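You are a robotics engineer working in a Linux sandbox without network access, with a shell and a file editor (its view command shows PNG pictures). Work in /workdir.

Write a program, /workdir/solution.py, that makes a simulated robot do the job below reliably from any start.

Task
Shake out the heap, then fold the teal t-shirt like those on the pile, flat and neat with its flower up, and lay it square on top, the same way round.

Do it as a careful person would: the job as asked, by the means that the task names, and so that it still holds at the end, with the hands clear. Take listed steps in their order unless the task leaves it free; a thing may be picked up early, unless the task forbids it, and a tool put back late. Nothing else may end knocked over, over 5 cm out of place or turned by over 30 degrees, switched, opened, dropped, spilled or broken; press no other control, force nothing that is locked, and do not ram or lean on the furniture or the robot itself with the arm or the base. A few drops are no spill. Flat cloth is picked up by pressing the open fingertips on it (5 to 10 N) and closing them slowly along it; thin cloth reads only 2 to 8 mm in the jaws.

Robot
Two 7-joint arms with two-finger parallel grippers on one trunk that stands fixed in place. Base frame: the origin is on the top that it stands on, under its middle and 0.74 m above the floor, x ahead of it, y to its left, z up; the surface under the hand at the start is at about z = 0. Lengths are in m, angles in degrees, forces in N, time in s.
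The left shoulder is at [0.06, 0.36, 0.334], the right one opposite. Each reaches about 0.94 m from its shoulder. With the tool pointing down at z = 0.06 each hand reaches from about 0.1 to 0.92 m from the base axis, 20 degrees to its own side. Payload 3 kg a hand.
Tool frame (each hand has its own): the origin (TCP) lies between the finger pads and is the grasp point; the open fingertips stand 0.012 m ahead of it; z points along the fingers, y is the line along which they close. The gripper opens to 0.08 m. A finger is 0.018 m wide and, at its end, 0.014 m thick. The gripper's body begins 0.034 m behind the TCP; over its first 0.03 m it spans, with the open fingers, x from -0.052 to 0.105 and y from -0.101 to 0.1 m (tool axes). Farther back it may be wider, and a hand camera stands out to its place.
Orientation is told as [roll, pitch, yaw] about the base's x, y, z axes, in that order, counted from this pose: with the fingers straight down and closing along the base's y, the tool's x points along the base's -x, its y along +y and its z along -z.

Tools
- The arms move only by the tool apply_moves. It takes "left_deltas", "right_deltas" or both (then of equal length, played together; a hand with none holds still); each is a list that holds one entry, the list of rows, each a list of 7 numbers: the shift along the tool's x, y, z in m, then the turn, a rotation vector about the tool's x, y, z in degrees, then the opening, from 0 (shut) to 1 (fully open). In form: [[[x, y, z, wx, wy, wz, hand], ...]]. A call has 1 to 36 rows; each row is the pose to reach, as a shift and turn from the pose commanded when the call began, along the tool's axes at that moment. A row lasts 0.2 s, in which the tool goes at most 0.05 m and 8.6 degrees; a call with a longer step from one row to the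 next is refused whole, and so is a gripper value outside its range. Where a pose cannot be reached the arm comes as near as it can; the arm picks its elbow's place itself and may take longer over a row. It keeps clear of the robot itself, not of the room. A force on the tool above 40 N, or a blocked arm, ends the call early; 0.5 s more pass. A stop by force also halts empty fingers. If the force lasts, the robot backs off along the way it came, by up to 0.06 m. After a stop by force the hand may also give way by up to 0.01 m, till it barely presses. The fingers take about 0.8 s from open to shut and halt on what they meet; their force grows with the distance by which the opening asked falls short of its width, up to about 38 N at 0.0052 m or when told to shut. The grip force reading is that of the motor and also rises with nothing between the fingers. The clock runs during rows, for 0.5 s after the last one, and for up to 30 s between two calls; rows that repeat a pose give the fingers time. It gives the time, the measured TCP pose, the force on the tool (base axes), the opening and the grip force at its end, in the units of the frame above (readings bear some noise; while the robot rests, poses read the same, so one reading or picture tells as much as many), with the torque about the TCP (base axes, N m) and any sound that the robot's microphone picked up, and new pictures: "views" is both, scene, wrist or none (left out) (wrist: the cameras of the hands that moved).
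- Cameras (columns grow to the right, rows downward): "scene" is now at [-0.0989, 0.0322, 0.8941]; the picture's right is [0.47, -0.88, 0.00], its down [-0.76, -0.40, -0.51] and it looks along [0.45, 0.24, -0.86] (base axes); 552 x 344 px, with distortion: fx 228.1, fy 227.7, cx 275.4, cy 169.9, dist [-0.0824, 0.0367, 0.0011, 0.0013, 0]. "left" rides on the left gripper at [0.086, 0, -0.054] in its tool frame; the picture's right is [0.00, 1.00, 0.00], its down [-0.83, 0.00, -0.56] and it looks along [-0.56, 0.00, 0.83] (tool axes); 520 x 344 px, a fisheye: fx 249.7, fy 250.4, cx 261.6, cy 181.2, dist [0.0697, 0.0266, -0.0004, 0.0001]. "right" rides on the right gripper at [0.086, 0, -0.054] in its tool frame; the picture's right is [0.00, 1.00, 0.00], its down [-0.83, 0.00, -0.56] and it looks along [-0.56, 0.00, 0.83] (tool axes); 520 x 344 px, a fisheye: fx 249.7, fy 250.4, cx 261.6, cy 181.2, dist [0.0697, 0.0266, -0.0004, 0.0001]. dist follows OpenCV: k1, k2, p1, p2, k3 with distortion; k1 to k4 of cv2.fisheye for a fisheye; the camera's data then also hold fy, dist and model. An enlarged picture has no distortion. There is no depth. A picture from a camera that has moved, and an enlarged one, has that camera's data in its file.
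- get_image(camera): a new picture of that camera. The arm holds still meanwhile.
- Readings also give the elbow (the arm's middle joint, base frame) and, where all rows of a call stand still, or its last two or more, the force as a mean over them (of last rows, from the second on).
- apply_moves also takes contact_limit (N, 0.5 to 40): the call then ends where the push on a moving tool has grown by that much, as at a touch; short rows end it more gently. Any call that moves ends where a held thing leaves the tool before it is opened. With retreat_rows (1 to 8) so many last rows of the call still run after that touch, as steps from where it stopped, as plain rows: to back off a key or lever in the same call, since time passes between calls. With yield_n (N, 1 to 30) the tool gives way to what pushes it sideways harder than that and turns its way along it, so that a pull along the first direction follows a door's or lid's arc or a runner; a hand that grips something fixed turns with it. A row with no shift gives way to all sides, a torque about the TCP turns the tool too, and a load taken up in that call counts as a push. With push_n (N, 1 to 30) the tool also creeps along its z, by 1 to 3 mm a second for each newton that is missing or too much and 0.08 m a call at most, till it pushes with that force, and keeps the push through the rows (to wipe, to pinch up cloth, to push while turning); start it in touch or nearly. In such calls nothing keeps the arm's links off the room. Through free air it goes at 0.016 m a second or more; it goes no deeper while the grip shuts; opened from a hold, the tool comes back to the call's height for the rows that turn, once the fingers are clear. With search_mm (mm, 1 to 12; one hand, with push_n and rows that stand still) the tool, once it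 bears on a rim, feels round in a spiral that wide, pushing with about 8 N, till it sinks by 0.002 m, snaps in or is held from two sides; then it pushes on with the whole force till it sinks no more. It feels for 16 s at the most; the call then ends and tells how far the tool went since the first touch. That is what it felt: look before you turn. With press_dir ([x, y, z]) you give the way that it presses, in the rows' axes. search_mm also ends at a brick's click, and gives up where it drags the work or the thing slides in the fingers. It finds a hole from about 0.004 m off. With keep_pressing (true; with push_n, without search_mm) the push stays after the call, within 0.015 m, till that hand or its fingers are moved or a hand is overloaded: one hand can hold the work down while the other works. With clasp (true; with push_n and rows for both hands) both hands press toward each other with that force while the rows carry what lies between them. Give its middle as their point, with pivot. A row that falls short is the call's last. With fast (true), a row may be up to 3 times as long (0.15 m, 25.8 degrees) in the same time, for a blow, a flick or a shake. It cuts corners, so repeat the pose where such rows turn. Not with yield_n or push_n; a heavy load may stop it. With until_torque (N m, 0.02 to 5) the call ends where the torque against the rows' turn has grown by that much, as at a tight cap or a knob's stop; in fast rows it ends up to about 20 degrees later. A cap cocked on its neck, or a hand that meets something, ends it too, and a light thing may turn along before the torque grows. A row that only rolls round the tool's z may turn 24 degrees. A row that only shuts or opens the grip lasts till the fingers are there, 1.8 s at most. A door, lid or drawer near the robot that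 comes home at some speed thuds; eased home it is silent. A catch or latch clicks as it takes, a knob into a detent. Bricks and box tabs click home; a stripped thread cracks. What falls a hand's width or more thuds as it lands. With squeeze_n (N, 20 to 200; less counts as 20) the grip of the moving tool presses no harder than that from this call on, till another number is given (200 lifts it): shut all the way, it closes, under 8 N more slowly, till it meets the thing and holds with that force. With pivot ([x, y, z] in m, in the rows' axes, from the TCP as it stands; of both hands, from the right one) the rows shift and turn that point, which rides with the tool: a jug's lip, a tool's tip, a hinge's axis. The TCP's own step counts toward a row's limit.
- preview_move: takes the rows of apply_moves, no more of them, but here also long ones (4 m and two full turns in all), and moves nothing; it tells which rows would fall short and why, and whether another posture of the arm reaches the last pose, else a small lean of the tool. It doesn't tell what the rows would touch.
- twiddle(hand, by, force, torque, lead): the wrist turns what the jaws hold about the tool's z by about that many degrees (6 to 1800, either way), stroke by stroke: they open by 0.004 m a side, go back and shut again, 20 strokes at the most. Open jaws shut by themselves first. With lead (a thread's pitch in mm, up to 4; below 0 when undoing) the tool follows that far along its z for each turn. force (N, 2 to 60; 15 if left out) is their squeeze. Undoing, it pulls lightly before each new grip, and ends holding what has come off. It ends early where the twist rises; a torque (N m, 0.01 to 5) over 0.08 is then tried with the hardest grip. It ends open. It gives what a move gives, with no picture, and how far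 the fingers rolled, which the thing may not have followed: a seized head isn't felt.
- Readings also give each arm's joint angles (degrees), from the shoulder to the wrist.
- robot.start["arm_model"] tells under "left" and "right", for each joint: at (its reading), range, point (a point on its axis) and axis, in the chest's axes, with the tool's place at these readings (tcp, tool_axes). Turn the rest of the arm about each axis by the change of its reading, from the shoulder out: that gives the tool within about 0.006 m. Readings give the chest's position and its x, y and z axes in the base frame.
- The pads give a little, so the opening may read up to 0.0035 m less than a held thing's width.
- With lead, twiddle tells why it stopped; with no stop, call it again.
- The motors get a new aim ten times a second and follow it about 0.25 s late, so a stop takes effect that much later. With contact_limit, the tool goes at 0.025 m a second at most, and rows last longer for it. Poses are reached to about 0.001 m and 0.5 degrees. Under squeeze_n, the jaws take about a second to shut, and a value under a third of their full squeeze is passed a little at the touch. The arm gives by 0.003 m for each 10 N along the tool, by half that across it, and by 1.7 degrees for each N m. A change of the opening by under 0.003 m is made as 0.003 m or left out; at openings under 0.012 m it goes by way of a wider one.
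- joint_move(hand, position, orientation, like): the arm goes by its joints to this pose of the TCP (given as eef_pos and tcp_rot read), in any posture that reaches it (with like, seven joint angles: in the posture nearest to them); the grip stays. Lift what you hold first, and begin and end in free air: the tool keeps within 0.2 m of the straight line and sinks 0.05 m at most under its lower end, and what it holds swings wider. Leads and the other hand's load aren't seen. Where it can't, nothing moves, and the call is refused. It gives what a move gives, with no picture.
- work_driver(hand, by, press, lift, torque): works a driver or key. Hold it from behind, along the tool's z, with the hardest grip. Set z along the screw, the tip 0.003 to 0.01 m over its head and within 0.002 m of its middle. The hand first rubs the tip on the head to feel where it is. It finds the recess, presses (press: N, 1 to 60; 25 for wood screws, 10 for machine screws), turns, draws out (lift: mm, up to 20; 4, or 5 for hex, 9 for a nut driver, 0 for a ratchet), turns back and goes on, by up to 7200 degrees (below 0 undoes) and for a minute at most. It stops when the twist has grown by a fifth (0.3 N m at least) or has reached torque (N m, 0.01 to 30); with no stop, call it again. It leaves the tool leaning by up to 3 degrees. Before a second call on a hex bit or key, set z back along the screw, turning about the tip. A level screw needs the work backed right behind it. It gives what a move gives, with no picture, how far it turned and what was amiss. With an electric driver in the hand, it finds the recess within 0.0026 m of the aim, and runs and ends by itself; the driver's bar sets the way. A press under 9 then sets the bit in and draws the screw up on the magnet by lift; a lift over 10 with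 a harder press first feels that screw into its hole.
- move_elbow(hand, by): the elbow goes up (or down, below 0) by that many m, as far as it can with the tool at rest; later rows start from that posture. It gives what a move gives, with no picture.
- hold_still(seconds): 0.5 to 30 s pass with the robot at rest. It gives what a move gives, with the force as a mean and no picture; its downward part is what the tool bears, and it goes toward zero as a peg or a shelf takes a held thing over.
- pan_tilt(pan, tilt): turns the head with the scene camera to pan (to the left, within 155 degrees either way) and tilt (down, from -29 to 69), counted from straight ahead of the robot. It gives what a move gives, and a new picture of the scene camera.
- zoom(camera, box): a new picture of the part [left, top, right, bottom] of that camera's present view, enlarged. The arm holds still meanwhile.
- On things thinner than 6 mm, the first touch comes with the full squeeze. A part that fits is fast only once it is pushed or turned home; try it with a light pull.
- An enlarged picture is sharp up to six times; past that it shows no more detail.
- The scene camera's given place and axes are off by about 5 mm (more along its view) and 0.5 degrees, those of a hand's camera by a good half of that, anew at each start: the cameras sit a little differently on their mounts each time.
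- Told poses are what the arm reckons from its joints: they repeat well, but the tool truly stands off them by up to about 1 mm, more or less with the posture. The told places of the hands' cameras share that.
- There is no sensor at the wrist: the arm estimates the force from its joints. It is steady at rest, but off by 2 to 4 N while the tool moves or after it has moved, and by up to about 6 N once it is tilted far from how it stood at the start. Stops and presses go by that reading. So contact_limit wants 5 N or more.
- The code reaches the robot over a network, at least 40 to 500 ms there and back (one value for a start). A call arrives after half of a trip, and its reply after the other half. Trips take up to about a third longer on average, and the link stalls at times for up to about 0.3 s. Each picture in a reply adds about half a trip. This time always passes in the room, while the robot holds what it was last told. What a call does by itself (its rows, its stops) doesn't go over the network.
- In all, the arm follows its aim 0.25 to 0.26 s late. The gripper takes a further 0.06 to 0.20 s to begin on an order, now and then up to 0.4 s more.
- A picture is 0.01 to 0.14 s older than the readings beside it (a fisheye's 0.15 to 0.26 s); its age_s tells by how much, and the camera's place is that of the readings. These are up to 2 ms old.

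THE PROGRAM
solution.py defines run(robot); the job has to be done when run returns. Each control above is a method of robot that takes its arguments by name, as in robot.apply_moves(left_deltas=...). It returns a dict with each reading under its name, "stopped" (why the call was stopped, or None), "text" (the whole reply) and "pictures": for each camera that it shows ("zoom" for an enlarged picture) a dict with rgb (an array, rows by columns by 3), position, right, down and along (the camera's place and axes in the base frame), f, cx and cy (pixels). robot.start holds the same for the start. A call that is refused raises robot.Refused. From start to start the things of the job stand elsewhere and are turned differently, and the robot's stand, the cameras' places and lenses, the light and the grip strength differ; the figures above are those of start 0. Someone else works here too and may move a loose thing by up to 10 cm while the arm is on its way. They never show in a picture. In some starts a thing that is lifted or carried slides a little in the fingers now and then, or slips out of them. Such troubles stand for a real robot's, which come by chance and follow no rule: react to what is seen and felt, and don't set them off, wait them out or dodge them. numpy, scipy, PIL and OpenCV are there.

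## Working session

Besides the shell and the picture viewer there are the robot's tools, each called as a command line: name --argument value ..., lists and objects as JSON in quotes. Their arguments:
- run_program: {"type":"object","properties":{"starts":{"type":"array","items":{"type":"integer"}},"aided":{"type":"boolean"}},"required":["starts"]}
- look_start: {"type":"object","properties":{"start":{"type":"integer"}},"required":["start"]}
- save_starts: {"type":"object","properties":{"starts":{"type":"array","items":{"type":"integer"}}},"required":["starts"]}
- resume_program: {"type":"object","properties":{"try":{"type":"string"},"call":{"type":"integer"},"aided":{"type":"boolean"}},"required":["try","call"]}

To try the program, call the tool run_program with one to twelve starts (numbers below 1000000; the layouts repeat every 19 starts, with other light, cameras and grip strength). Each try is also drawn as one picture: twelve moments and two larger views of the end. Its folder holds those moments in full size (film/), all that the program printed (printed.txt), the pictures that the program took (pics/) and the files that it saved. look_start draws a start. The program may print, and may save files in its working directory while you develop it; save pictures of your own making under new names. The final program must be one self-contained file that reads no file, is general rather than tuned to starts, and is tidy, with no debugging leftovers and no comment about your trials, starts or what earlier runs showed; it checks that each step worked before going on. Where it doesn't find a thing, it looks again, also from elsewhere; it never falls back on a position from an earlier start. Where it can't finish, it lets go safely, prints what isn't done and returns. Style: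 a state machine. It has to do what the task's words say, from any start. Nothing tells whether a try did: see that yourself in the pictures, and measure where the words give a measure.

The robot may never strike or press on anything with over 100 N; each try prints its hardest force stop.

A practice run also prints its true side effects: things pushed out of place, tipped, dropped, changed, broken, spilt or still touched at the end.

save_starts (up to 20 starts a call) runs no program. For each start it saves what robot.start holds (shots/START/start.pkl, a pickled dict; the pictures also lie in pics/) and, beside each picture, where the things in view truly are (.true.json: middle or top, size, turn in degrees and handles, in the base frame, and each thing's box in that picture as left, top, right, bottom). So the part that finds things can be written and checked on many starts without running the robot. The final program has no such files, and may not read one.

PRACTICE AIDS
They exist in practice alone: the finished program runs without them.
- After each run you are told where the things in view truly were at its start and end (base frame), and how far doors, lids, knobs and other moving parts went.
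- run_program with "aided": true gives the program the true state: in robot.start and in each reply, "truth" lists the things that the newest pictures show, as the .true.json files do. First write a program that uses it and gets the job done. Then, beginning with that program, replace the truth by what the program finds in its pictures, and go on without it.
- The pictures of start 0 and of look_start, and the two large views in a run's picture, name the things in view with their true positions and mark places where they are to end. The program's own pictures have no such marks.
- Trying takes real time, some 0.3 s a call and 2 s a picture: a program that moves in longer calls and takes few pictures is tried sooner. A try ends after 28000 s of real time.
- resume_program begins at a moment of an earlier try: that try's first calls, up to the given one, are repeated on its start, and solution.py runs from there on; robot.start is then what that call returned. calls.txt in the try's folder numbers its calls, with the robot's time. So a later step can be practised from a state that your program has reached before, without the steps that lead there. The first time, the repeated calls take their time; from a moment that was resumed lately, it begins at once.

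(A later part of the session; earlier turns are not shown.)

```bash
cd /workdir; cat src/p2.py
```

```text
# ---------------------------------------------------------------- the arms and the room

# Balls round an upright arm: link, then ahead of its base, toward the other arm, up, and radius.
HULL = np.array([
    (0, 0, 0, 0.05, 0.09), (0, 0, 0, 0.15, 0.07), (1, 0, 0, 0.24, 0.06), (1, 0, -0.07, 0.334, 0.062),
    (2, 0, 0.07, 0.334, 0.062), (2, 0, 0, 0.45, 0.06), (2, 0, 0, 0.52, 0.06), (3, 0, 0, 0.58, 0.058),
    (3, 0.082, 0.055, 0.65, 0.058), (4, 0.082, -0.055, 0.65, 0.058), (4, 0, 0, 0.73, 0.06),
    (5, 0, 0, 0.81, 0.058), (5, 0, 0.045, 0.86, 0.05), (5, 0, 0.08, 0.91, 0.035), (5, 0, 0.09, 0.97, 0.035),
    (5, 0, 0.075, 1.034, 0.052), (6, 0, 0, 1.034, 0.05), (6, -0.088, 0, 0.995, 0.05),
    (6, -0.088, 0, 1.05, 0.05), (7, -0.088, 0, 1.11, 0.047), (7, -0.088, 0.075, 1.175, 0.031),
    (7, -0.088, -0.075, 1.175, 0.031), (7, -0.088, 0.028, 1.173, 0.033), (7, -0.088, -0.028, 1.173, 0.033),
    (7, -0.002, 0, 1.18, 0.025)])
LINK, RADIUS = HULL[:, 0].astype(int), HULL[:, 4]
TRUNK, WRIST = LINK <= 2, HULL[:, 3] > 0.95
MAST = np.array([(0.04, 0, 0.0, 0.045)] + [(-0.02 - 0.1 * z, 0, z, 0.035) for z in np.arange(0.05, 0.9, 0.08)])


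def gap(a, radii_a, b, radii_b):
    """The least room between two sets of balls."""
    distance = np.linalg.norm(a[..., :, None, :] - b[..., None, :, :], axis=-1)
    return (distance - radii_a[:, None] - radii_b).min((-2, -1))


class Arm:
    """A kinematic model of one arm that works on many postures at once."""

    def __init__(self, start, hand):
        model = start["arm_model"][hand]
        chest, axes = np.array(start["chest position"]), np.array(start["chest axes"])
        self.zero = np.array(model["at"], float)
        self.low, self.high = np.array(model["range"], float).T
        self.points = chest + np.array(model["point"]) @ axes
        self.spins = np.array([unit(a) for a in np.array(model["axis"]) @ axes])
        self.cross = [np.cross(np.eye(3), a) for a in self.spins]
        self.tcp, self.tool = chest + np.array(model["tcp"]) @ axes, (np.array(model["tool_axes"]) @ axes).T
        self.shoulder = self.points[0, :2]
        turns, shifts = self.links(np.zeros((1, 7)))
        upright = HULL[:, 1:4] * [1, -SIDE[hand], 1] + at(self.shoulder, 0.0)
        self.hull = np.einsum("bji,bj->bi", turns[0, LINK], upright - shifts[0, LINK])

    def links(self, q):
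        angles = np.radians(q - self.zero)[..., None, None]
        turns, shifts = [np.tile(np.eye(3), (len(q), 1, 1))], [np.zeros((len(q), 3))]
        for i, k in enumerate(self.cross):
            pivot = turns[-1] @ self.points[i] + shifts[-1]
            turns.append(turns[-1] @ (np.eye(3) + np.sin(angles[:, i]) * k + (1 - np.cos(angles[:, i])) * (k @ k)))
            shifts.append(pivot - turns[-1] @ self.points[i])
        return np.stack(turns, 1), np.stack(shifts, 1)

    def balls(self, q):
        turns, shifts = self.links(q)
        return np.einsum("nbij,bj->nbi", turns[:, LINK], self.hull) + shifts[:, LINK]

    def solve(self, q, places, axes, rounds=5):
        """The postures nearest to q that reach the poses, and by how much they fall short."""
        for left in range(rounds, -1, -1):
            turns, shifts = self.links(q)
            tcp = turns[:, 7] @ self.tcp + shifts[:, 7]
            twist = Rotation.from_matrix(axes @ (turns[:, 7] @ self.tool).transpose(0, 2, 1)).as_rotvec()
            error = np.hstack([places - tcp, 0.3 * twist])
            if left == 0 or np.abs(error).max() < 0.001:
                return q, np.linalg.norm(error, axis=1)
            spins = np.einsum("nkij,kj->nki", turns[:, :7], self.spins)
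            pivots = np.einsum("nkij,kj->nki", turns[:, :7], self.points) + shifts[:, :7]
            jacobian = np.concatenate([np.cross(spins, tcp[:, None] - pivots), 0.3 * spins], -1)
            for _ in range(2):
                square = jacobian.transpose(0, 2, 1) @ jacobian + 1e-4 * np.eye(6)
                step = np.degrees(jacobian @ np.linalg.solve(square, error[..., None]))[..., 0]
                jacobian[((q <= self.low + 1) & (step < 0)) | ((q >= self.high - 1) & (step > 0))] = 0
            step *= np.minimum(1, 20 / (np.abs(step).max(1, keepdims=True) + 1e-9))
            q = np.clip(q + step, self.low + 1, self.high - 1)


@dataclass
class Room:
    """What the arms have to keep off: walls at the far and the left edge, a sill, the top, the pile."""

    far: float = math.inf
    left: float = math.inf
    pile: Frame = None
    pile_top: float = 0.0

    def bounds(self):
        return Frame(np.array([-0.12, self.left - 0.8]), AHEAD[:2], self.far + 0.12, 1.6)

    def to_walls(self, balls):
        x, y, z = np.moveaxis(balls, -1, 0)
        sill = np.hypot(np.maximum(self.far - 0.055 - x, 0), np.maximum(np.abs(z - 0.171) - 0.016, 0))
        return (np.minimum(np.minimum(self.far - x, self.left - y), sill) - RADIUS).min(-1)

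    def to_ground(self, balls):
        room = balls[..., 2]
        if self.pile:
            room = np.minimum(room, np.hypot(self.pile.outside(balls), np.maximum(room - self.pile_top, 0)))
        return (room - RADIUS)[..., ~TRUNK].min(-1)


class Rig:
    """The two arms: tracks their poses, vets ways for them and turns those into rows.

    A way is a list of (place, axes, opening) in the base frame, where None or a missing entry
    keeps the value before; the hands pass the points of their ways in step.
    """

    def __init__(self, robot):
        self.robot = robot
        self.now = robot.start
        self.room = Room()
        self.arms = {h: Arm(robot.start, h) for h in HANDS}
        self.pose = {h: self.measured(h) for h in HANDS}
        self.grip = {h: 1.0 if self.width(h) > 0.015 else 0.0 for h in HANDS}

    def measured(self, hand):
        turned = Rotation.from_euler("xyz", self.now[hand + "_tcp_rot"], degrees=True).as_matrix()
        return np.array(self.now[hand + "_eef_pos"], float), turned @ TOOL_DOWN

    def place(self, hand):
        return self.pose[hand][0].copy()

    def axes(self, hand):
        return self.pose[hand][1]

    def joints(self, hand):
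        return np.array(self.now[hand + "_joint angles"], float)

    def width(self, hand):
        return self.now[hand + "_gripper_width"]

    def holds(self, hand):
        return self.grip[hand] == 0.0 and self.width(hand) > 0.0008

    def call(self, tool, **options):
        try:
            reply = getattr(self.robot, tool)(**options)
        except self.robot.Refused as refusal:
            raise Trouble(f"{tool} was refused ({refusal})") from refusal
        if "left_eef_pos" in reply:
            self.now = reply
        return reply

    def picture(self, camera):
        return self.call("get_image", camera=camera)["pictures"][camera]

    def head_view(self, pan, tilt):
        return self.call("pan_tilt", pan=float(pan), tilt=float(tilt))["pictures"]["scene"]

    def close_view(self):
        return self.call("zoom", camera="scene", box=[76, 0, 476, 280])["pictures"]["zoom"]

    def knots(self, hand, way, count):
        knots = [(*self.pose[hand], self.grip[hand])]
        for point in list(way) + [()] * (count - len(way)):
            knots.append(tuple(o if n is None else n for o, n in zip(knots[-1], (*point, None, None, None))))
        return knots

    def rehearse(self, offers):
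        """For each hand and each of its ways: the hull along it, the room that it has, and its strain."""
        count = max(len(way) for ways in offers.values() for way in ways)
        tracks, steps = {}, np.ones(count)
        for hand in HANDS:
            knots = [self.knots(hand, way, count) for way in offers.get(hand, [[]])]
            places, axes = (np.array([[k[i] for k in way] for way in knots], float) for i in (0, 1))
            spins = Rotation.from_matrix((axes[:, :-1].swapaxes(2, 3) @ axes[:, 1:]).reshape(-1, 3, 3))
            spins = spins.as_rotvec().reshape(len(knots), count, 3)
            tracks[hand] = places, axes, spins
            steps = np.max([steps, np.linalg.norm(np.diff(places, axis=1), axis=2).max(0) / 0.06,
                            np.linalg.norm(spins, axis=2).max(0) / 0.35], 0)
        results = {}
        for hand, (places, axes, spins) in tracks.items():
            arm, q = self.arms[hand], np.tile(self.joints(hand), (len(places), 1))
            postures, misses = [], []
            for i, n in enumerate(np.ceil(steps).astype(int)):
                for s in np.arange(1, n + 1) / n:
                    q, miss = arm.solve(q, (1 - s) * places[:, i] + s * places[:, i + 1],
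                                        axes[:, i] @ Rotation.from_rotvec(s * spins[:, i]).as_matrix())
                    postures.append(q)
                    misses.append(miss)
            q = np.stack(postures, 1)
            balls = arm.balls(q.reshape(-1, 7)).reshape(len(q), -1, len(HULL), 3)
            room = np.min([self.room.to_walls(balls) - 0.015,
                           gap(balls[:, :, WRIST], RADIUS[WRIST], balls[:, :, TRUNK], RADIUS[TRUNK]) - 0.02,
                           gap(balls[:, :, WRIST], RADIUS[WRIST], MAST[:, :3], MAST[:, 3]) - 0.01,
                           3 * self.room.to_ground(balls), 0.05 - 15 * np.stack(misses, 1)], 0).min(1)
            travel = np.minimum(q - arm.low, arm.high - q).min((1, 2))
            results[hand] = balls, room, 2 * np.maximum(12 - travel, 0)
        return results

    def choose(self, offers):
        """Of the (cost, way) offered for each hand, the cheapest ways that leave room; None if there are none."""
        results = self.rehearse({h: [way for _, way in o] for h, o in offers.items()})
        shortlist = {}
        for hand, (_, room, strain) in results.items():
            if hand in offers:
                cost = np.array([c for c, _ in offers[hand]]) + strain + 600 * np.maximum(0.02 - room, 0)
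                shortlist[hand] = [(cost[i], i) for i in np.argsort(cost) if room[i] >= 0][:40]
            else:
                shortlist[hand] = [(0.0, 0)]
        best, least = None, math.inf
        for (cost_l, i), (cost_r, j) in sorted(itertools.product(*shortlist.values()), key=lambda p: p[0][0] + p[1][0]):
            if cost_l + cost_r >= least:
                break
            room = gap(results["left"][0][i], RADIUS, results["right"][0][j], RADIUS).min() - 0.03
            cost = cost_l + cost_r + 600 * max(0.025 - room, 0)
            if room >= 0 and cost < least:
                best, least = {"left": i, "right": j}, cost
        return best and {h: offers[h][best[h]][1] for h in offers}

    def safe(self, ways):
        results = self.rehearse({h: [way] for h, way in ways.items()})
        between = gap(results["left"][0][0], RADIUS, results["right"][0][0], RADIUS).min()
        return between > 0.012 and all(results[h][1][0] > -0.015 for h in ways)

    def rows(self, ways, speed, ease):
        """The poses along the ways, one for each row, with gentler ends for a greater ease."""
        count = max(len(way) for way in ways.values())
        knots = {h: self.knots(h, way, count) for h, way in ways.items()}
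        spins = {h: [Rotation.from_matrix(a[1].T @ b[1]).as_rotvec() for a, b in zip(k, k[1:])] for h, k in knots.items()}
        times = np.cumsum([0.0] + [
            max(max(0.2, np.linalg.norm(np.subtract(k[i + 1][0], k[i][0])) / (0.2 * speed),
                    np.linalg.norm(spins[h][i]) / (0.2 * max(0.72, 2.9 * speed))) for h, k in knots.items())
            for i in range(count)])
        steps = math.ceil(times[-1])
        paths = {h: [] for h in ways}
        for t in np.cumsum(np.convolve(np.full(steps, times[-1] / steps), np.full(ease, 1 / ease))):
            i = min(int(np.searchsorted(times, t, "right")) - 1, count - 1)
            s = min(1.0, (t - times[i]) / (times[i + 1] - times[i]))
            for h, k in knots.items():
                paths[h].append((np.add(k[i][0], s * np.subtract(k[i + 1][0], k[i][0])),
                                 k[i][1] @ Rotation.from_rotvec(s * spins[h][i]).as_matrix(), k[i + 1][2]))
        return paths

    def play(self, paths, **options):
        """Runs equally long lists of poses, one a row, and checks that the hands arrive with their loads."""
        loaded = [h for h, path in paths.items() if self.holds(h) and path[-1][2] == 0.0]
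        for first in range(0, len(next(iter(paths.values()))), 36):
            parts = {h: path[first:first + 36] for h, path in paths.items()}
            rows = {}
            for hand, part in parts.items():
                p0, r0 = self.pose[hand]
                rows[hand + "_deltas"] = [[
                    [*map(float, r0.T @ (p - p0)), *map(float, Rotation.from_matrix(r0.T @ r).as_rotvec(degrees=True)),
                     float(opening)] for p, r, opening in part]]
            stopped = self.call("apply_moves", **rows, **options)["stopped"]
            pressed, astray = "push_n" in options, []
            for hand, part in parts.items():
                p, r, self.grip[hand] = part[-1]
                off = np.linalg.norm(self.measured(hand)[0] - p)
                self.pose[hand] = self.measured(hand) if stopped or pressed or off > 0.008 else (p, r)
                if off > 0.03 and not pressed:
                    astray.append(hand)
            if stopped:
                raise Trouble(f"a move was stopped ({stopped})")
            if astray:
                raise Trouble(f"the {astray[0]} hand did not get to its place")
            if not all(self.holds(h) for h in loaded):
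                raise Trouble("the shirt slipped out of the fingers")

    def move(self, ways, speed=0.245, ease=2, rest=0, **options):
        if not self.safe(ways):
            raise Trouble("there is no room for a move")
        if speed > 0.245:
            options["fast"] = True
        self.play({h: p + p[-1:] * rest for h, p in self.rows(ways, speed, ease).items()}, **options)

    def set_jaws(self, hands, opening):
        self.play({h: [(*self.pose[h], opening / JAW)] for h in hands})

    def settle_posture(self, hand):
        """Brings an arm whose elbow has wandered back to its upright posture, with the tool where it is."""
        place, axes = self.pose[hand]
        azimuth = -SIDE[hand] * angle_of(place[:2] - self.arms[hand].shoulder)
        seed = np.array([[azimuth, -25.0, 0.0, 140.0, 0.0, 65.0, azimuth]])
        upright = self.arms[hand].solve(seed, place[None], axes[None], 20)[0][0]
        if np.abs(upright - self.joints(hand)).max() > 15:
            angles = Rotation.from_matrix(axes @ TOOL_DOWN).as_euler("xyz", degrees=True)
            self.call("joint_move", hand=hand, position=place.tolist(), orientation=angles.tolist(), like=upright.tolist())
            self.pose[hand] = self.measured(hand)
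```

```bash
cd /workdir; cat src/p3.py
```

```text
# ---------------------------------------------------------------- the job

BODY_LENGTH = 0.44
SLEEVE_SPAN = 0.41
LEANS = [np.zeros(2)] + [size * heading(way) for size in (12, 24) for way in range(0, 360, 45)]


class Missed(Trouble):
    """A pinch came up empty; the shirt lies as it did."""


class Job:
    """The state machine: each state does one step, checks it and returns the next state."""

    def __init__(self, robot):
        self.rig = Rig(robot)
        self.room = self.rig.room
        self.middle = 0.0
        self.holder = None
        self.passes = self.spreads = 0
        self.grips = None
        self.toward = -AHEAD[:2]
        self.shirt = self.patch = self.packet = None
        self.sides_left = []

    def run(self):
        state, troubles, misses = self.survey, 0, 0
        while state:
            try:
                state, misses = state(), 0
            except Trouble as trouble:
                print(f"{state.__name__}: {trouble}")
                troubles += 1
                if troubles > 12:
                    return self.give_up()
                misses += 1
                if not isinstance(trouble, Missed) or misses > 2:
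                    state = self.recover
        print("The shirt lies folded on the pile.")

    # ------------------------------------------------------------ ways and looks

    def home(self, hand):
        return np.array([0.42, 0.36 * SIDE[hand] + (self.middle if hand == "right" else 0.0), 0.36]), down()

    def backed_off(self, place, axes):
        return place - 0.07 * axes[:, 2], axes

    def way_home(self, hand, place, axes):
        return [self.backed_off(place, axes), self.home(hand)]

    def attitude(self, hand, place, yaw, extra):
        """Fingers down as far as can be: the wrist leans out near the shoulder and back near the far edge."""
        out = place[:2] - self.rig.arms[hand].shoulder
        lean = unit(out) * np.interp(np.linalg.norm(out), [0.15, 0.2, 0.27, 0.34, 0.72, 0.86], [42, 33, 18, 0, 0, -22])
        lean[0] -= np.interp(self.room.far - place[0], [0.05, 0.21], [32, 0])
        return leaning(yaw, lean + extra)

    def best(self, offers, purpose):
        ways = self.rig.choose(offers)
        if ways is None:
            raise Trouble(f"there is no room to {purpose}")
        return ways

    def park(self, hands=HANDS):
        rig = self.rig
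        hands = [h for h in hands if np.linalg.norm(rig.place(h) - self.home(h)[0]) > 0.01]
        ways = {}
        for h in hands:
            place, axes = rig.pose[h]
            if place[2] < 0.15:
                place = self.backed_off(place, axes)[0]
            spin = wrap(yaw_of(axes)) / 2
            via = (place + self.home(h)[0]) / 2
            ways[h] = [(cost, [(place,), (via + shift, turned), (*self.home(h), 1.0)]) for cost, shift, turned in (
                (0, 0, self.blend(axes, down(), 0.5)), (10, 0, down(spin)), (10, 0, down(wrap(spin + 180))),
                (20, 0.12 * UP - 0.05 * AHEAD, axes), (20, 0.12 * UP - 0.05 * AHEAD, down(spin)))]
        together = ways and rig.choose(ways)
        if together:
            rig.move(together, speed=0.4)
        else:
            for h in sorted(hands, key=lambda h: rig.choose({h: ways[h]}) is None):
                rig.move(self.best({h: ways[h]}, "draw the hands back"), speed=0.4)
        for h in hands:
            rig.settle_posture(h)

    @staticmethod
    def blend(a, b, share):
        return a @ Rotation.from_rotvec(share * Rotation.from_matrix(a.T @ b).as_rotvec()).as_matrix()

    def overhead(self, spot, height, yaws=(90, -90)):
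        """A hand camera's picture of a spot from above, after which that hand goes home."""
        rig = self.rig
        for hand in sorted(HANDS, key=lambda h: abs(np.linalg.norm(spot[:2] - rig.arms[h].shoulder) - 0.45)):
            offers = []
            for yaw, tilt in itertools.product(yaws, (22, 10, 34, 46, -2)):
                axes = down(yaw, tilt)
                sight = axes @ turn(ACROSS, -22)[:, 2]
                place = spot + sight * height / sight[2] - axes @ HAND_CAMERA
                offers.append((abs(tilt - 22) + 0.02 * abs(yaw + 45 * SIDE[hand]), [(place, axes, 1.0), self.home(hand)]))
            way = rig.choose({hand: offers})
            if way:
                rig.move({hand: way[hand][:1]}, speed=0.4, rest=1)
                pic = rig.picture(hand)
                self.park([hand])
                return pic
        raise Trouble("there is no room to look from above")

    def look_at_shirt(self, x, height=0.52):
        """The shirt as it lies about x ahead in the middle of the free top."""
        spot = np.array([x, self.middle, 0.0])
        for _ in range(2):
            found = patches(self.overhead(spot, height), 0.006, self.room.bounds(), self.room.pile)
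            if found and found[0].whole:
                return found[0]
            spot, height = at(found[0].centre, 0.0) if found else spot, height + 0.06
        raise Trouble("the shirt is not to be seen")

    def look_at_folded(self, spot):
        """The folded shirt that lies on top near a spot, and the picture's patch of it; None if there is none."""
        for height in (0.34, 0.44):
            pic = self.overhead(spot, height, range(-150, 181, 30))
            for patch in patches(pic, spot[2], self.room.bounds()):
                if np.linalg.norm(patch.centre - spot[:2]) < 0.25 and as_folded(patch):
                    return as_folded(patch), patch
        return None

    # ------------------------------------------------------------ pinching and laying

    def pinch_offers(self, hand, spot, yaws, then, floor=0.0):
        """Ways to a pinch with the jaws across each (cost, yaw), tilted as need be, that go on with then(axes)."""
        offers = []
        for (cost, yaw), tilt in itertools.product(yaws, (0, 10, -10, 20, -20, 30, 40)):
            axes = down(yaw, tilt)
            place = at(spot, floor + tip_height(axes))
            offers.append((cost + 0.5 * abs(tilt), [self.backed_off(place, axes), (place, axes)] + then(hand, axes)))
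        return offers

    @staticmethod
    def yaws_across(direction, skews=(0, 12, -12, 24, -24)):
        """(cost, yaw) for jaws that close along a direction, either way round."""
        return [(abs(skew), wrap(angle_of(direction) + flip + skew)) for flip in (90, -90) for skew in skews]

    def pinch(self, ways, opening, shifts=None, thickness=0.008):
        """Presses the open fingertips on the cloth at each way's second point and closes them slowly along it."""
        rig, share = self.rig, opening / JAW
        starts = {h: (way[1][0] + thickness * UP, way[1][1]) for h, way in ways.items()}
        rig.move({h: [(*way[0], share)] for h, way in ways.items()}, speed=0.4)
        rig.move({h: [start] for h, start in starts.items()}, speed=0.2)
        paths = {}
        for hand, (place, axes) in starts.items():
            shift = at(shifts[hand], 0.0) if shifts else 0.001 * axes[:, 0]
            closing = [(place + shift * min(1, k / 4) + 0.0003 * (k % 2) * axes[:, 0], axes, max(0.0, share * (1 - k / 4)))
                       for k in range(1, 7)]
            paths[hand] = [(place, axes, share)] * 5 + closing
        rig.play(paths, push_n=7)
        if not all(rig.holds(h) for h in ways):
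            self.let_go(list(ways))
            raise Missed("a pinch came up empty")

    def let_go(self, hands, opening=0.028):
        self.rig.set_jaws(hands, opening)
        self.rig.move({h: [self.backed_off(*self.rig.pose[h])] for h in hands}, speed=0.2)
        self.park(hands)

    @staticmethod
    def laying_curve(first, last, depth):
        """Places for a held edge that set the hanging cloth's low end down at first and draw it out to last."""
        shares = ((0.0, 1.08), (0.02, 1.0), (0.125, 0.84), (0.45, 0.51), (0.775, 0.19), (1.0, 0.0))
        return [first + along * (last - first) + (0.025 + high * (depth - 0.025)) * UP for along, high in shares]

    def laying(self, span, depth, first, last, lift=()):
        """The two hands' ways, by the places of lift, to hang the cloth at x = first and lay it out to x = last."""
        offers = {}
        for hand in HANDS:
            y, held = self.middle + SIDE[hand] * span / 2, yaw_of(self.rig.axes(hand))
            curve = self.laying_curve(np.array([first, y, 0.0]), np.array([last, y, 0.0]), depth)
            offers[hand] = []
            for twist, extra in itertools.product((0, 25, -25, 50, -50, 80, -80), LEANS):
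                way = [(p[hand],) for p in lift] + [(p, self.attitude(hand, p, held + twist, extra)) for p in curve]
                offers[hand].append((0.3 * abs(twist) + 0.5 * np.linalg.norm(extra), way + self.way_home(hand, *way[-1])))
        ways = self.best(offers, "lay the shirt out")
        hang = len(lift) + 1
        return {h: w[:hang] for h, w in ways.items()}, {h: w[hang:-2] for h, w in ways.items()}

    def lay(self, ways):
        self.rig.move(ways, speed=0.2, ease=3)
        self.grips = {h: self.rig.place(h)[:2] for h in HANDS}
        self.let_go(HANDS, 0.04)

    def shake(self, hands):
        rig = self.rig
        rises = (-0.08, -0.08, 0.0, 0.0, -0.08, -0.08, 0.0, 0.0)
        rig.play({h: [(rig.place(h) + rise * UP, rig.axes(h), 0.0) for rise in rises] for h in hands}, fast=True)

    @staticmethod
    def arc(start, end, axes, top):
        """The way over which a flap is turned from start to end."""
        return [(at(start + (0.5 - 0.5 * math.cos(math.pi * s)) * (end - start),
                    0.014 + 0.011 * s + top * abs(math.sin(math.pi * s)) ** 0.8), axes)
                for s in (0.15, 0.3, 0.5, 0.7, 0.85, 1.0)]

    # ------------------------------------------------------------ states: finding things

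    def survey(self):
        """Measures the top's edges and finds the pile."""
        rig, room = self.rig, self.room
        self.park()
        views = []
        for pan, tilt in ((45, 58), (0, 62), (25, 45), (-35, 62), (70, 62)):
            views.append(rig.head_view(pan, tilt))
            far, left = table_edges(views)
            if left and len(views) > 1:
                break
        else:
            raise Trouble("the edges of the top are not to be seen")
        room.far, room.left = far, left
        seen = [p for pic in views for p in patches(pic, 0.04, room.bounds())]
        seen.sort(key=lambda p: (as_folded(p) is None, -p.centre[1]))
        spots = [p.centre for p in seen if as_folded(p)][:1]
        if not spots and left > 0.65:
            spots.append(np.array([0.2, 0.55]))
        for spot in spots + [p.centre for p in seen] + [np.array([0.45, y]) for y in np.arange(-0.4, left - 0.15, 0.3)]:
            if self.measure_pile(spot):
                self.middle = min(0.0, room.pile.corners()[:, 1].min() - 0.215)
                return self.grab
        raise Trouble("the pile is not to be seen")

    def measure_pile(self, spot):
        """Finds the pile near a spot, and its height from two views of the flower."""
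        room = self.room
        found = self.look_at_folded(at(spot, room.pile_top or 0.04))
        if found and not room.pile_top:
            top = self.flower_height(*found)
            if top is None:
                return False
            room.pile_top = top
            found = self.look_at_folded(at(found[1].centre, top))
        if found:
            room.pile = found[0]
        return bool(found)

    def flower_height(self, frame, patch):
        first = patch.pic
        out = unit(patch.centre - first["position"][:2] + 0.03 * AHEAD[:2])
        for shift in (0.13 * AHEAD[:2], -0.13 * out, 0.13 * left_of(out), -0.13 * left_of(out)):
            second = self.look_at_folded(at(patch.centre + shift, patch.z))
            if second and np.linalg.norm(second[1].pic["position"] - first["position"]) > 0.08:
                views = patch, second[1]
                origins = [p.pic["position"] for p in views]
                point, miss = crossing(origins, [unit(at(p.flower(), p.z) - o) for p, o in zip(views, origins)])
                if miss < 0.008 and 0.005 < point[2] < 0.15:
                    return point[2]
        return None

    def find_shirt(self):
        """Where to take hold of the loose shirt, and the height of what it lies on."""
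        room = self.room
        for pan, tilt in ((0, 62), (45, 58), (-40, 62)):
            found = patches(self.rig.head_view(pan, tilt), 0.03, room.bounds(), room.pile)
            if found and found[0].area > 0.005:
                break
        spots = [at(p.centre, 0.03) for p in found[:1]] + [at(room.pile.point(0.12), 0.03), np.array([0.4, self.middle, 0.03])]
        for spot in spots:
            found = patches(self.overhead(spot, 0.42, range(-150, 181, 30)), 0.03, room.bounds(), room.pile)
            if found and found[0].area > 0.003:
                return found[0].thickest(), 0.0
        return room.pile.point(room.pile.length / 2), room.pile_top

    # ------------------------------------------------------------ states: shaking out

    def hang_place(self, z):
        return np.array([min(0.45, self.room.far - 0.29), self.middle, z])

    def grab(self):
        """Takes the heap by its top, or else pinches the shirt wherever it lies."""
        rig = self.rig
        self.park()
        spot, floor = self.find_shirt()
        yaws = [(0.1 * abs(yaw), yaw) for yaw in range(-150, 181, 30)]
        for hand in sorted(HANDS, key=lambda h: abs(np.linalg.norm(spot - rig.arms[h].shoulder) - 0.52)):
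            offers = self.pinch_offers(hand, spot, yaws, lambda h, axes: [(at(spot, 0.25),), self.home(h)], floor + 0.02)
            ways = rig.choose({hand: [(cost, [(at(spot, 0.2), way[1][1])] + way[1:]) for cost, way in offers]})
            if ways:
                break
        else:
            raise Trouble("the shirt lies out of reach")
        above, (_, axes) = ways[hand][:2]
        rig.move({hand: [above]}, speed=0.4, rest=1)
        found = patches(rig.picture(hand), floor + 0.04, self.room.bounds(), None if floor else self.room.pile)
        if not any(p.covers(spot[None])[0] for p in found):
            raise Missed("the shirt is no longer under the hand")
        if self.holder is None:
            rig.move({hand: [(at(spot, floor + 0.055),)]})
            rig.set_jaws([hand], 0.0)
        if not rig.holds(hand):
            low = at(spot, floor + tip_height(axes)), axes
            self.pinch({hand: [self.backed_off(*low), low]}, 0.05, thickness=0.015)
        self.holder = hand
        return self.hang

    def hang(self):
        """Lifts what one hand holds over the free top and shakes it."""
        rig, hand = self.rig, self.holder
        place, top = rig.place(hand), self.hang_place(0.66)
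        up = at(place, max(place[2], 0.3))
        via = at((place + top) / 2 + [0.03, 0, 0], max(place[2], 0.5))
        offers = [(0.1 * abs(wrap(yaw - yaw_of(rig.axes(hand)))) + 0.2 * abs(yaw + 45 * SIDE[hand]),
< truncated lines 311-367 >
...pass_over(self):
        """The lower hand rises with its tip, and the upper one lets go."""
        rig, old, new = self.rig, self.holder, OTHER[self.holder]

        def beside(hand, out, z):
            return self.hang_place(z) + out * SIDE[hand] * ACROSS

        offers = {old: [], new: []}
        for azimuth in (100, 85, 115, 70):
            cost, lets, takes = 0.3 * abs(azimuth - 100), -azimuth * SIDE[old], -azimuth * SIDE[new]
            offers[old].append((cost, [(beside(old, 0.13, 0.58), level(lets, -50)), (beside(old, 0.12, 0.63), level(lets, -10))]))
            offers[new].append((cost, [(beside(new, 0.07, 0.53), level(takes, 0)), (beside(new, 0.0, 0.78), level(takes, -20))]))
        rig.move(self.best(offers, "change hands"), speed=0.35, ease=3)
        rig.set_jaws([old], JAW)
        self.holder = new
        rig.move({old: [(beside(old, 0.21, 0.58),), (beside(old, 0.2, 0.42),)]}, speed=0.35, rest=2)
        return self.take_lowest

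    # ------------------------------------------------------------ states: spreading

    def spread_by_corners(self):
        """Draws the two held corners apart and lays the shirt out, so that its free sleeve trails."""
        rig, span = self.rig, self.reach + 0.05
        first = min(0.58, self.room.far - 0.15)
        halfway = {h: np.array([first - 0.08, self.middle + SIDE[h] * (span / 2 - 0.04), 0.45]) for h in HANDS}
        rig.move(self.best({h: [(0.3 * abs(azimuth - 100), [(halfway[h], level(-azimuth * SIDE[h], -50))])
                                for azimuth in (100, 115, 130, 85, 70)] for h in HANDS}, "open the shirt"), speed=0.35)
        hang, lay = self.laying(span, 0.28, first, max(0.25, first - 0.29))
        rig.move(hang, speed=0.3, ease=3)
        self.lay(lay)
        return self.examine

    def examine(self):
        """Looks for the hem at the trailing end of what was laid out, or else for the free sleeve."""
        self.patch = self.look_at_shirt(self.grips["left"][0] + 0.14)
        self.toward = -AHEAD[:2]
        self.shirt = as_body(self.patch, self.toward, 0.16)
        self.spreads += 1
        if self.spreads > 4:
            raise Trouble("the hem does not come to lie open")
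        return self.spread_by_hem if self.shirt else self.spread_by_sleeves

    def spread_by_sleeves(self):
        """Pinches the trailing tip and the held corner that is farther from it, and lays the shirt out by them."""
        patch = self.patch or self.look_at_shirt(self.grips["left"][0] + 0.14)
        self.patch = None
        tip = patch.edge[np.argmax(patch.edge[:, 0])]
        keeper = max(HANDS, key=lambda h: np.linalg.norm(self.grips[h] - tip))
        held = patch.edge[np.argmax(patch.edge[:, 1] * SIDE[keeper] - 0.5 * np.abs(patch.edge[:, 0] - self.grips[keeper][0]))]
        spots = {h: p + 0.025 * patch.inward(p) for h, p in ((keeper, held), (OTHER[keeper], tip))}
        span = min(SLEEVE_SPAN, np.linalg.norm(spots["left"] - spots["right"]) + 0.05)
        first = min(0.62, self.room.far - 0.1)
        lift = [{h: at(spots[h], 0.1) for h in HANDS},
                {h: np.array([0.43, self.middle + SIDE[h] * (span / 2 - 0.02), 0.33]) for h in HANDS}]
        yaws = [(0.15 * abs(yaw), yaw) for yaw in range(-90, 91, 30)]
        ways = self.best({h: self.pinch_offers(h, spots[h], yaws, lambda h, axes: [(p[h],) for p in lift]) for h in HANDS},
                         "pinch the sleeves")
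        self.pinch(ways, 0.04)
        hang, lay = self.laying(span, 0.35, first, max(0.22, first - 0.36), lift)
        self.rig.move(hang, speed=0.3, ease=3, rest=2)
        self.lay(lay)
        return self.examine

    def spread_by_hem(self):
        """Hangs the shirt by its hem, shakes it, and lays it out so that the flower is underneath."""
        rig = self.rig
        patch, shirt = self.patch, self.shirt
        self.patch = None
        if patch is None:
            patch = self.look_at_shirt(shirt.point(0.15)[0])
            shirt = self.shirt = as_body(patch, shirt.along, 0.16)
            if shirt is None:
                raise Trouble("the hem does not lie open")
        spots = []
        for edge, inward in zip(patch.sides(shirt, 0.03), (0.028, -0.028)):
            spots.append(shirt.point(patch.end(shirt, edge + inward) + 0.018, edge + inward))
        spots = dict(zip(HANDS, sorted(spots, key=lambda p: -p[1])))
        span = np.linalg.norm(spots["left"] - spots["right"])
        far, near = self.room.far - 0.095, min(0.2 - 0.3 * self.middle, self.room.far - 0.495)
        show = min(0.52, self.room.far - 0.17)
        lift = [{h: at(spots[h] + 0.05 * shirt.along, 0.12) for h in HANDS},
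                {h: np.array([show, self.middle + SIDE[h] * span / 2, 0.54]) for h in HANDS}]
        yaws = [(cost, yaw) for cost, yaw in self.yaws_across(left_of(shirt.along)) if abs(yaw) < 90]
        ways = self.best({h: self.pinch_offers(h, spots[h], yaws, lambda h, axes: [(lift[0][h],), (lift[1][h], down(yaw_of(axes)))])
                          for h in HANDS}, "pinch the hem")
        self.pinch(ways, 0.04)
        rig.move({h: way[2:] for h, way in ways.items()}, ease=3)
        self.shake(HANDS)
        if self.flower_shows():
            first, last = min(far, near + 0.4), near
        else:
            first, last = min(far, near + 0.42) - 0.4, min(far, near + 0.42)
        hang, lay = self.laying(span, BODY_LENGTH - 0.015, first, last)
        rig.move(hang, ease=4, rest=2)
        self.lay(lay)
        self.toward = AHEAD[:2] * np.sign(first - last)
        return self.check_flat

    def flower_shows(self):
        """Whether the shirt that hangs by its hem turns its flower to the robot."""
        grip = (self.rig.place("left") + self.rig.place("right")) / 2
        pic = self.rig.close_view()
        outline = hanging_outline(pic, grip)
        if outline is None:
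            raise Trouble("nothing hangs from the hands")
        pixels = printed(pic, outline)
        if len(pixels) == 0:
            return False
        off = on_plane(pic, pixels, grip, AHEAD) - (grip - 0.29 * UP)
        near = (np.abs(off[:, 1]) < 0.07) & (np.abs(off[:, 2]) < 0.12)
        return near.sum() > 0.01 * cv2.contourArea(outline)

    def check_flat(self):
        """Checks that the shirt lies face down at its full length, with the collar in the middle."""
        patch = self.patch = self.look_at_shirt(self.grips["left"][0] + 0.21 * self.toward[0])
        shirt = self.shirt = as_body(patch, self.toward, 0.2)
        self.spreads += 1
        if shirt is None or self.spreads > 6:
            raise Trouble("the shirt does not come to lie flat")
        us, vs = shirt.local(patch.edge)
        neck = vs[us > shirt.length - 0.025]
        neck = (neck.min() + neck.max()) / 2
        shoulders = np.ptp(patch.sides(shirt, shirt.length - 0.08))
        if patch.flower_area > 0.0006 or shirt.length < BODY_LENGTH - 0.025 or abs(neck) > 0.03 or shoulders < 0.28:
            return self.spread_by_hem
        shirt.along = unit(shirt.point(shirt.length, neck) - shirt.origin)
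        self.sides_left = [1.0, -1.0]
        return self.fold_side

    # ------------------------------------------------------------ states: folding

    def crease(self, u):
        """How far from the middle the side folds run: they close in toward the hem, so that the flaps meet there."""
        return np.interp(u, [0.0, self.shirt.length], [self.shirt.width / 4 - 0.002, self.room.pile.width / 2 + 0.004])

    def fold_side(self):
        """Folds one side in, by its hem corner and its sleeve."""
        shirt, side = self.shirt, self.sides_left[0]
        centre = shirt.point(shirt.length / 2)[0]
        patch = self.patch or self.look_at_shirt(centre)
        self.patch = None
        inward = -side * left_of(shirt.along)
        folds = []
        for u in (0.03, shirt.length - 0.105):
            edge = side * patch.sides(shirt, u)[side > 0]
            spot = shirt.point(u, side * (edge - 0.018))
            folds.append((spot, spot + 0.012 * inward, shirt.point(u, side * (2 * self.crease(u) - edge + 0.03))))
        folds.sort(key=lambda fold: fold[0][0])
        outer = "left" if inward[1] < 0 else "right"
        for order in ((OTHER[outer], outer), (outer, OTHER[outer])):
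            plan = dict(zip(order, folds))

            def over(hand, axes):
                _, start, end = plan[hand]
                way = self.arc(start, end, axes, 0.35 * np.linalg.norm(end - start))
                return way + self.way_home(hand, *way[-1])

            ways = self.rig.choose({h: self.pinch_offers(h, plan[h][0], self.yaws_across(inward), over) for h in HANDS})
            if ways:
                break
        else:
            raise Trouble("there is no room to fold the side")
        self.pinch(ways, 0.035, {h: 0.012 * inward for h in HANDS})
        self.rig.move({h: way[2:-2] for h, way in ways.items()}, speed=0.15)
        self.let_go(HANDS)
        self.patch = self.look_at_shirt(centre)
        steps = np.linspace(0.03, shirt.length - 0.05, 12)
        errors = [side * self.patch.sides(shirt, u)[side > 0] - self.crease(u) for u in steps]
        if np.abs(errors).max() > 0.025:
            raise Trouble("a side fold is not straight")
        self.sides_left.pop(0)
        return self.fold_side if self.sides_left else self.fold_half

    def fold_half(self):
        """Folds the hem up to the collar."""
        shirt = self.shirt
        patch = self.patch or self.look_at_shirt(shirt.point(shirt.length / 2)[0])
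        self.patch = None
        across = np.mean(patch.sides(shirt, 0.03))
        spot = shirt.point(patch.end(shirt, across) + 0.018, across)
        start = spot + 0.012 * shirt.along
        end = shirt.point(shirt.local(patch.edge)[0].max() - 0.04, np.mean(patch.sides(shirt, shirt.length - 0.06)))

        def over(hand, axes, extra):
            last = self.attitude(hand, at(end, 0.0), yaw_of(axes), -extra * AHEAD[:2])
            way = self.arc(start, end, axes, 0.36 * np.linalg.norm(end - start))
            way = [(p, self.blend(axes, last, min(1.0, (k + 1) / 4))) for k, (p, _) in enumerate(way)]
            return way + self.way_home(hand, *way[-1])

        for hand in sorted(HANDS, key=lambda h: -np.linalg.norm(shirt.point(0.2) - self.rig.arms[h].shoulder)):
            ways = self.rig.choose({hand: [
                (cost + 0.5 * extra, way) for extra in (0, 12, 24)
                for cost, way in self.pinch_offers(hand, spot, self.yaws_across(shirt.along), partial(over, extra=extra))]})
            if ways:
                break
        else:
            raise Trouble("there is no room to fold the hem over")
        self.pinch(ways, 0.035, {hand: 0.012 * shirt.along}, 0.012)
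        self.rig.move({hand: ways[hand][2:-2]}, speed=0.18)
        self.let_go([hand])
        return self.carry

    # ------------------------------------------------------------ states: stacking

    def carry(self):
        """Checks the packet and brings it to the pile."""
        room = self.room
        if not self.measure_pile(room.pile.point(room.pile.length / 2)):
            raise Trouble("the pile is not to be seen")
        patch = self.look_at_shirt(self.shirt.point(0.33)[0], 0.42)
        packet = patch.box(self.shirt.along)
        fits = abs(packet.length - room.pile.length - 0.01) < 0.03 and abs(packet.width - room.pile.width - 0.006) < 0.03
        if not fits or patch.area < 0.78 * packet.length * packet.width:
            raise Trouble("the packet is not as neat as those on the pile")
        self.lay_on_pile(packet, -packet.along, 0.0)
        return self.check_stack

    def lay_on_pile(self, packet, facing, floor, aim=0.0):
        """Hangs the packet by its fold, turns its flower from facing to the pile's collar, and lays it down."""
        rig, pile, top = self.rig, self.room.pile, self.room.pile_top
        spot, depth = packet.point(0.015), packet.length - 0.015
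        last = pile.point((pile.length - packet.length) / 2 + 0.02) + aim
        curve = self.laying_curve(at(last + depth * pile.along, top), at(last, top), depth)
        rise = [at(packet.point(0.03), floor + 0.11), at(packet.point(0.05), floor + 0.26)]
        spin = wrap(angle_of(pile.along) - angle_of(facing))
        spins = [spin] if abs(spin) < 90 else [spin, spin - math.copysign(360, spin)]
        for hand in sorted(HANDS, key=lambda h: abs(np.linalg.norm(last - rig.arms[h].shoulder) - 0.45)):
            shoulder = rig.arms[hand].shoulder
            ends = rise[-1][:2] - shoulder, curve[0][:2] - shoulder
            swing = [at(shoulder + heading((1 - s) * angle_of(ends[0]) + s * angle_of(ends[1]))
                        * max(0.33, (1 - s) * np.linalg.norm(ends[0]) + s * np.linalg.norm(ends[1])), top + 0.3)
                     for s in (0.1, 0.4, 0.7)]
            offers = []
            for total, lean in itertools.product(spins, (0, 10, 20)):
                def onward(hand, axes):
                    way = [(p, axes) for p in rise]
                    way += [(p, turn(UP, s * total) @ axes) for p, s in zip(swing, (0.1, 0.45, 0.8))]
                    way += [(p, turn(at(left_of(last - shoulder), 0.0), lean * k / 5) @ turn(UP, total) @ axes)
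                            for k, p in enumerate(curve)]
                    return way + [self.backed_off(*way[-1])]

                yaws = [(cost + lean, yaw) for cost, yaw in self.yaws_across(packet.along)]
                offers += self.pinch_offers(hand, spot, yaws, onward, floor)
            ways = rig.choose({hand: offers})
            if ways:
                break
        else:
            raise Trouble("there is no room to bring the packet to the pile")
        self.pinch(ways, 0.05, {hand: 0.008 * packet.along}, 0.015)
        rig.move({hand: ways[hand][2:8]}, speed=0.22, ease=4, rest=3)
        rig.move({hand: ways[hand][8:-1]}, speed=0.12, ease=3)
        self.let_go([hand], 0.04)

    def check_stack(self):
        pile = self.room.pile
        self.look_at_folded(at(pile.point(pile.length / 2), self.room.pile_top + 0.02))
        return None

    # ------------------------------------------------------------ states: trouble

    def recover(self):
        """Goes on from one hand's hold of the shirt, or from wherever it lies."""
        rig = self.rig
        self.patch = None
        holding = [h for h in HANDS if rig.holds(h)]
        free = [h for h in HANDS if h not in holding[:1]]
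        rig.set_jaws(free, JAW)
        self.park(free)
        if self.room.pile is None:
            return self.survey
        if holding:
            self.holder = holding[0]
            return self.hang
        return self.grab

    def give_up(self):
        try:
            self.rig.set_jaws(HANDS, JAW)
            self.park()
        except Trouble as trouble:
            print(f"The hands could not be drawn back: {trouble}")
        print("Not done: the shirt does not lie folded on the pile.")


def run(robot):
    Job(robot).run()
```

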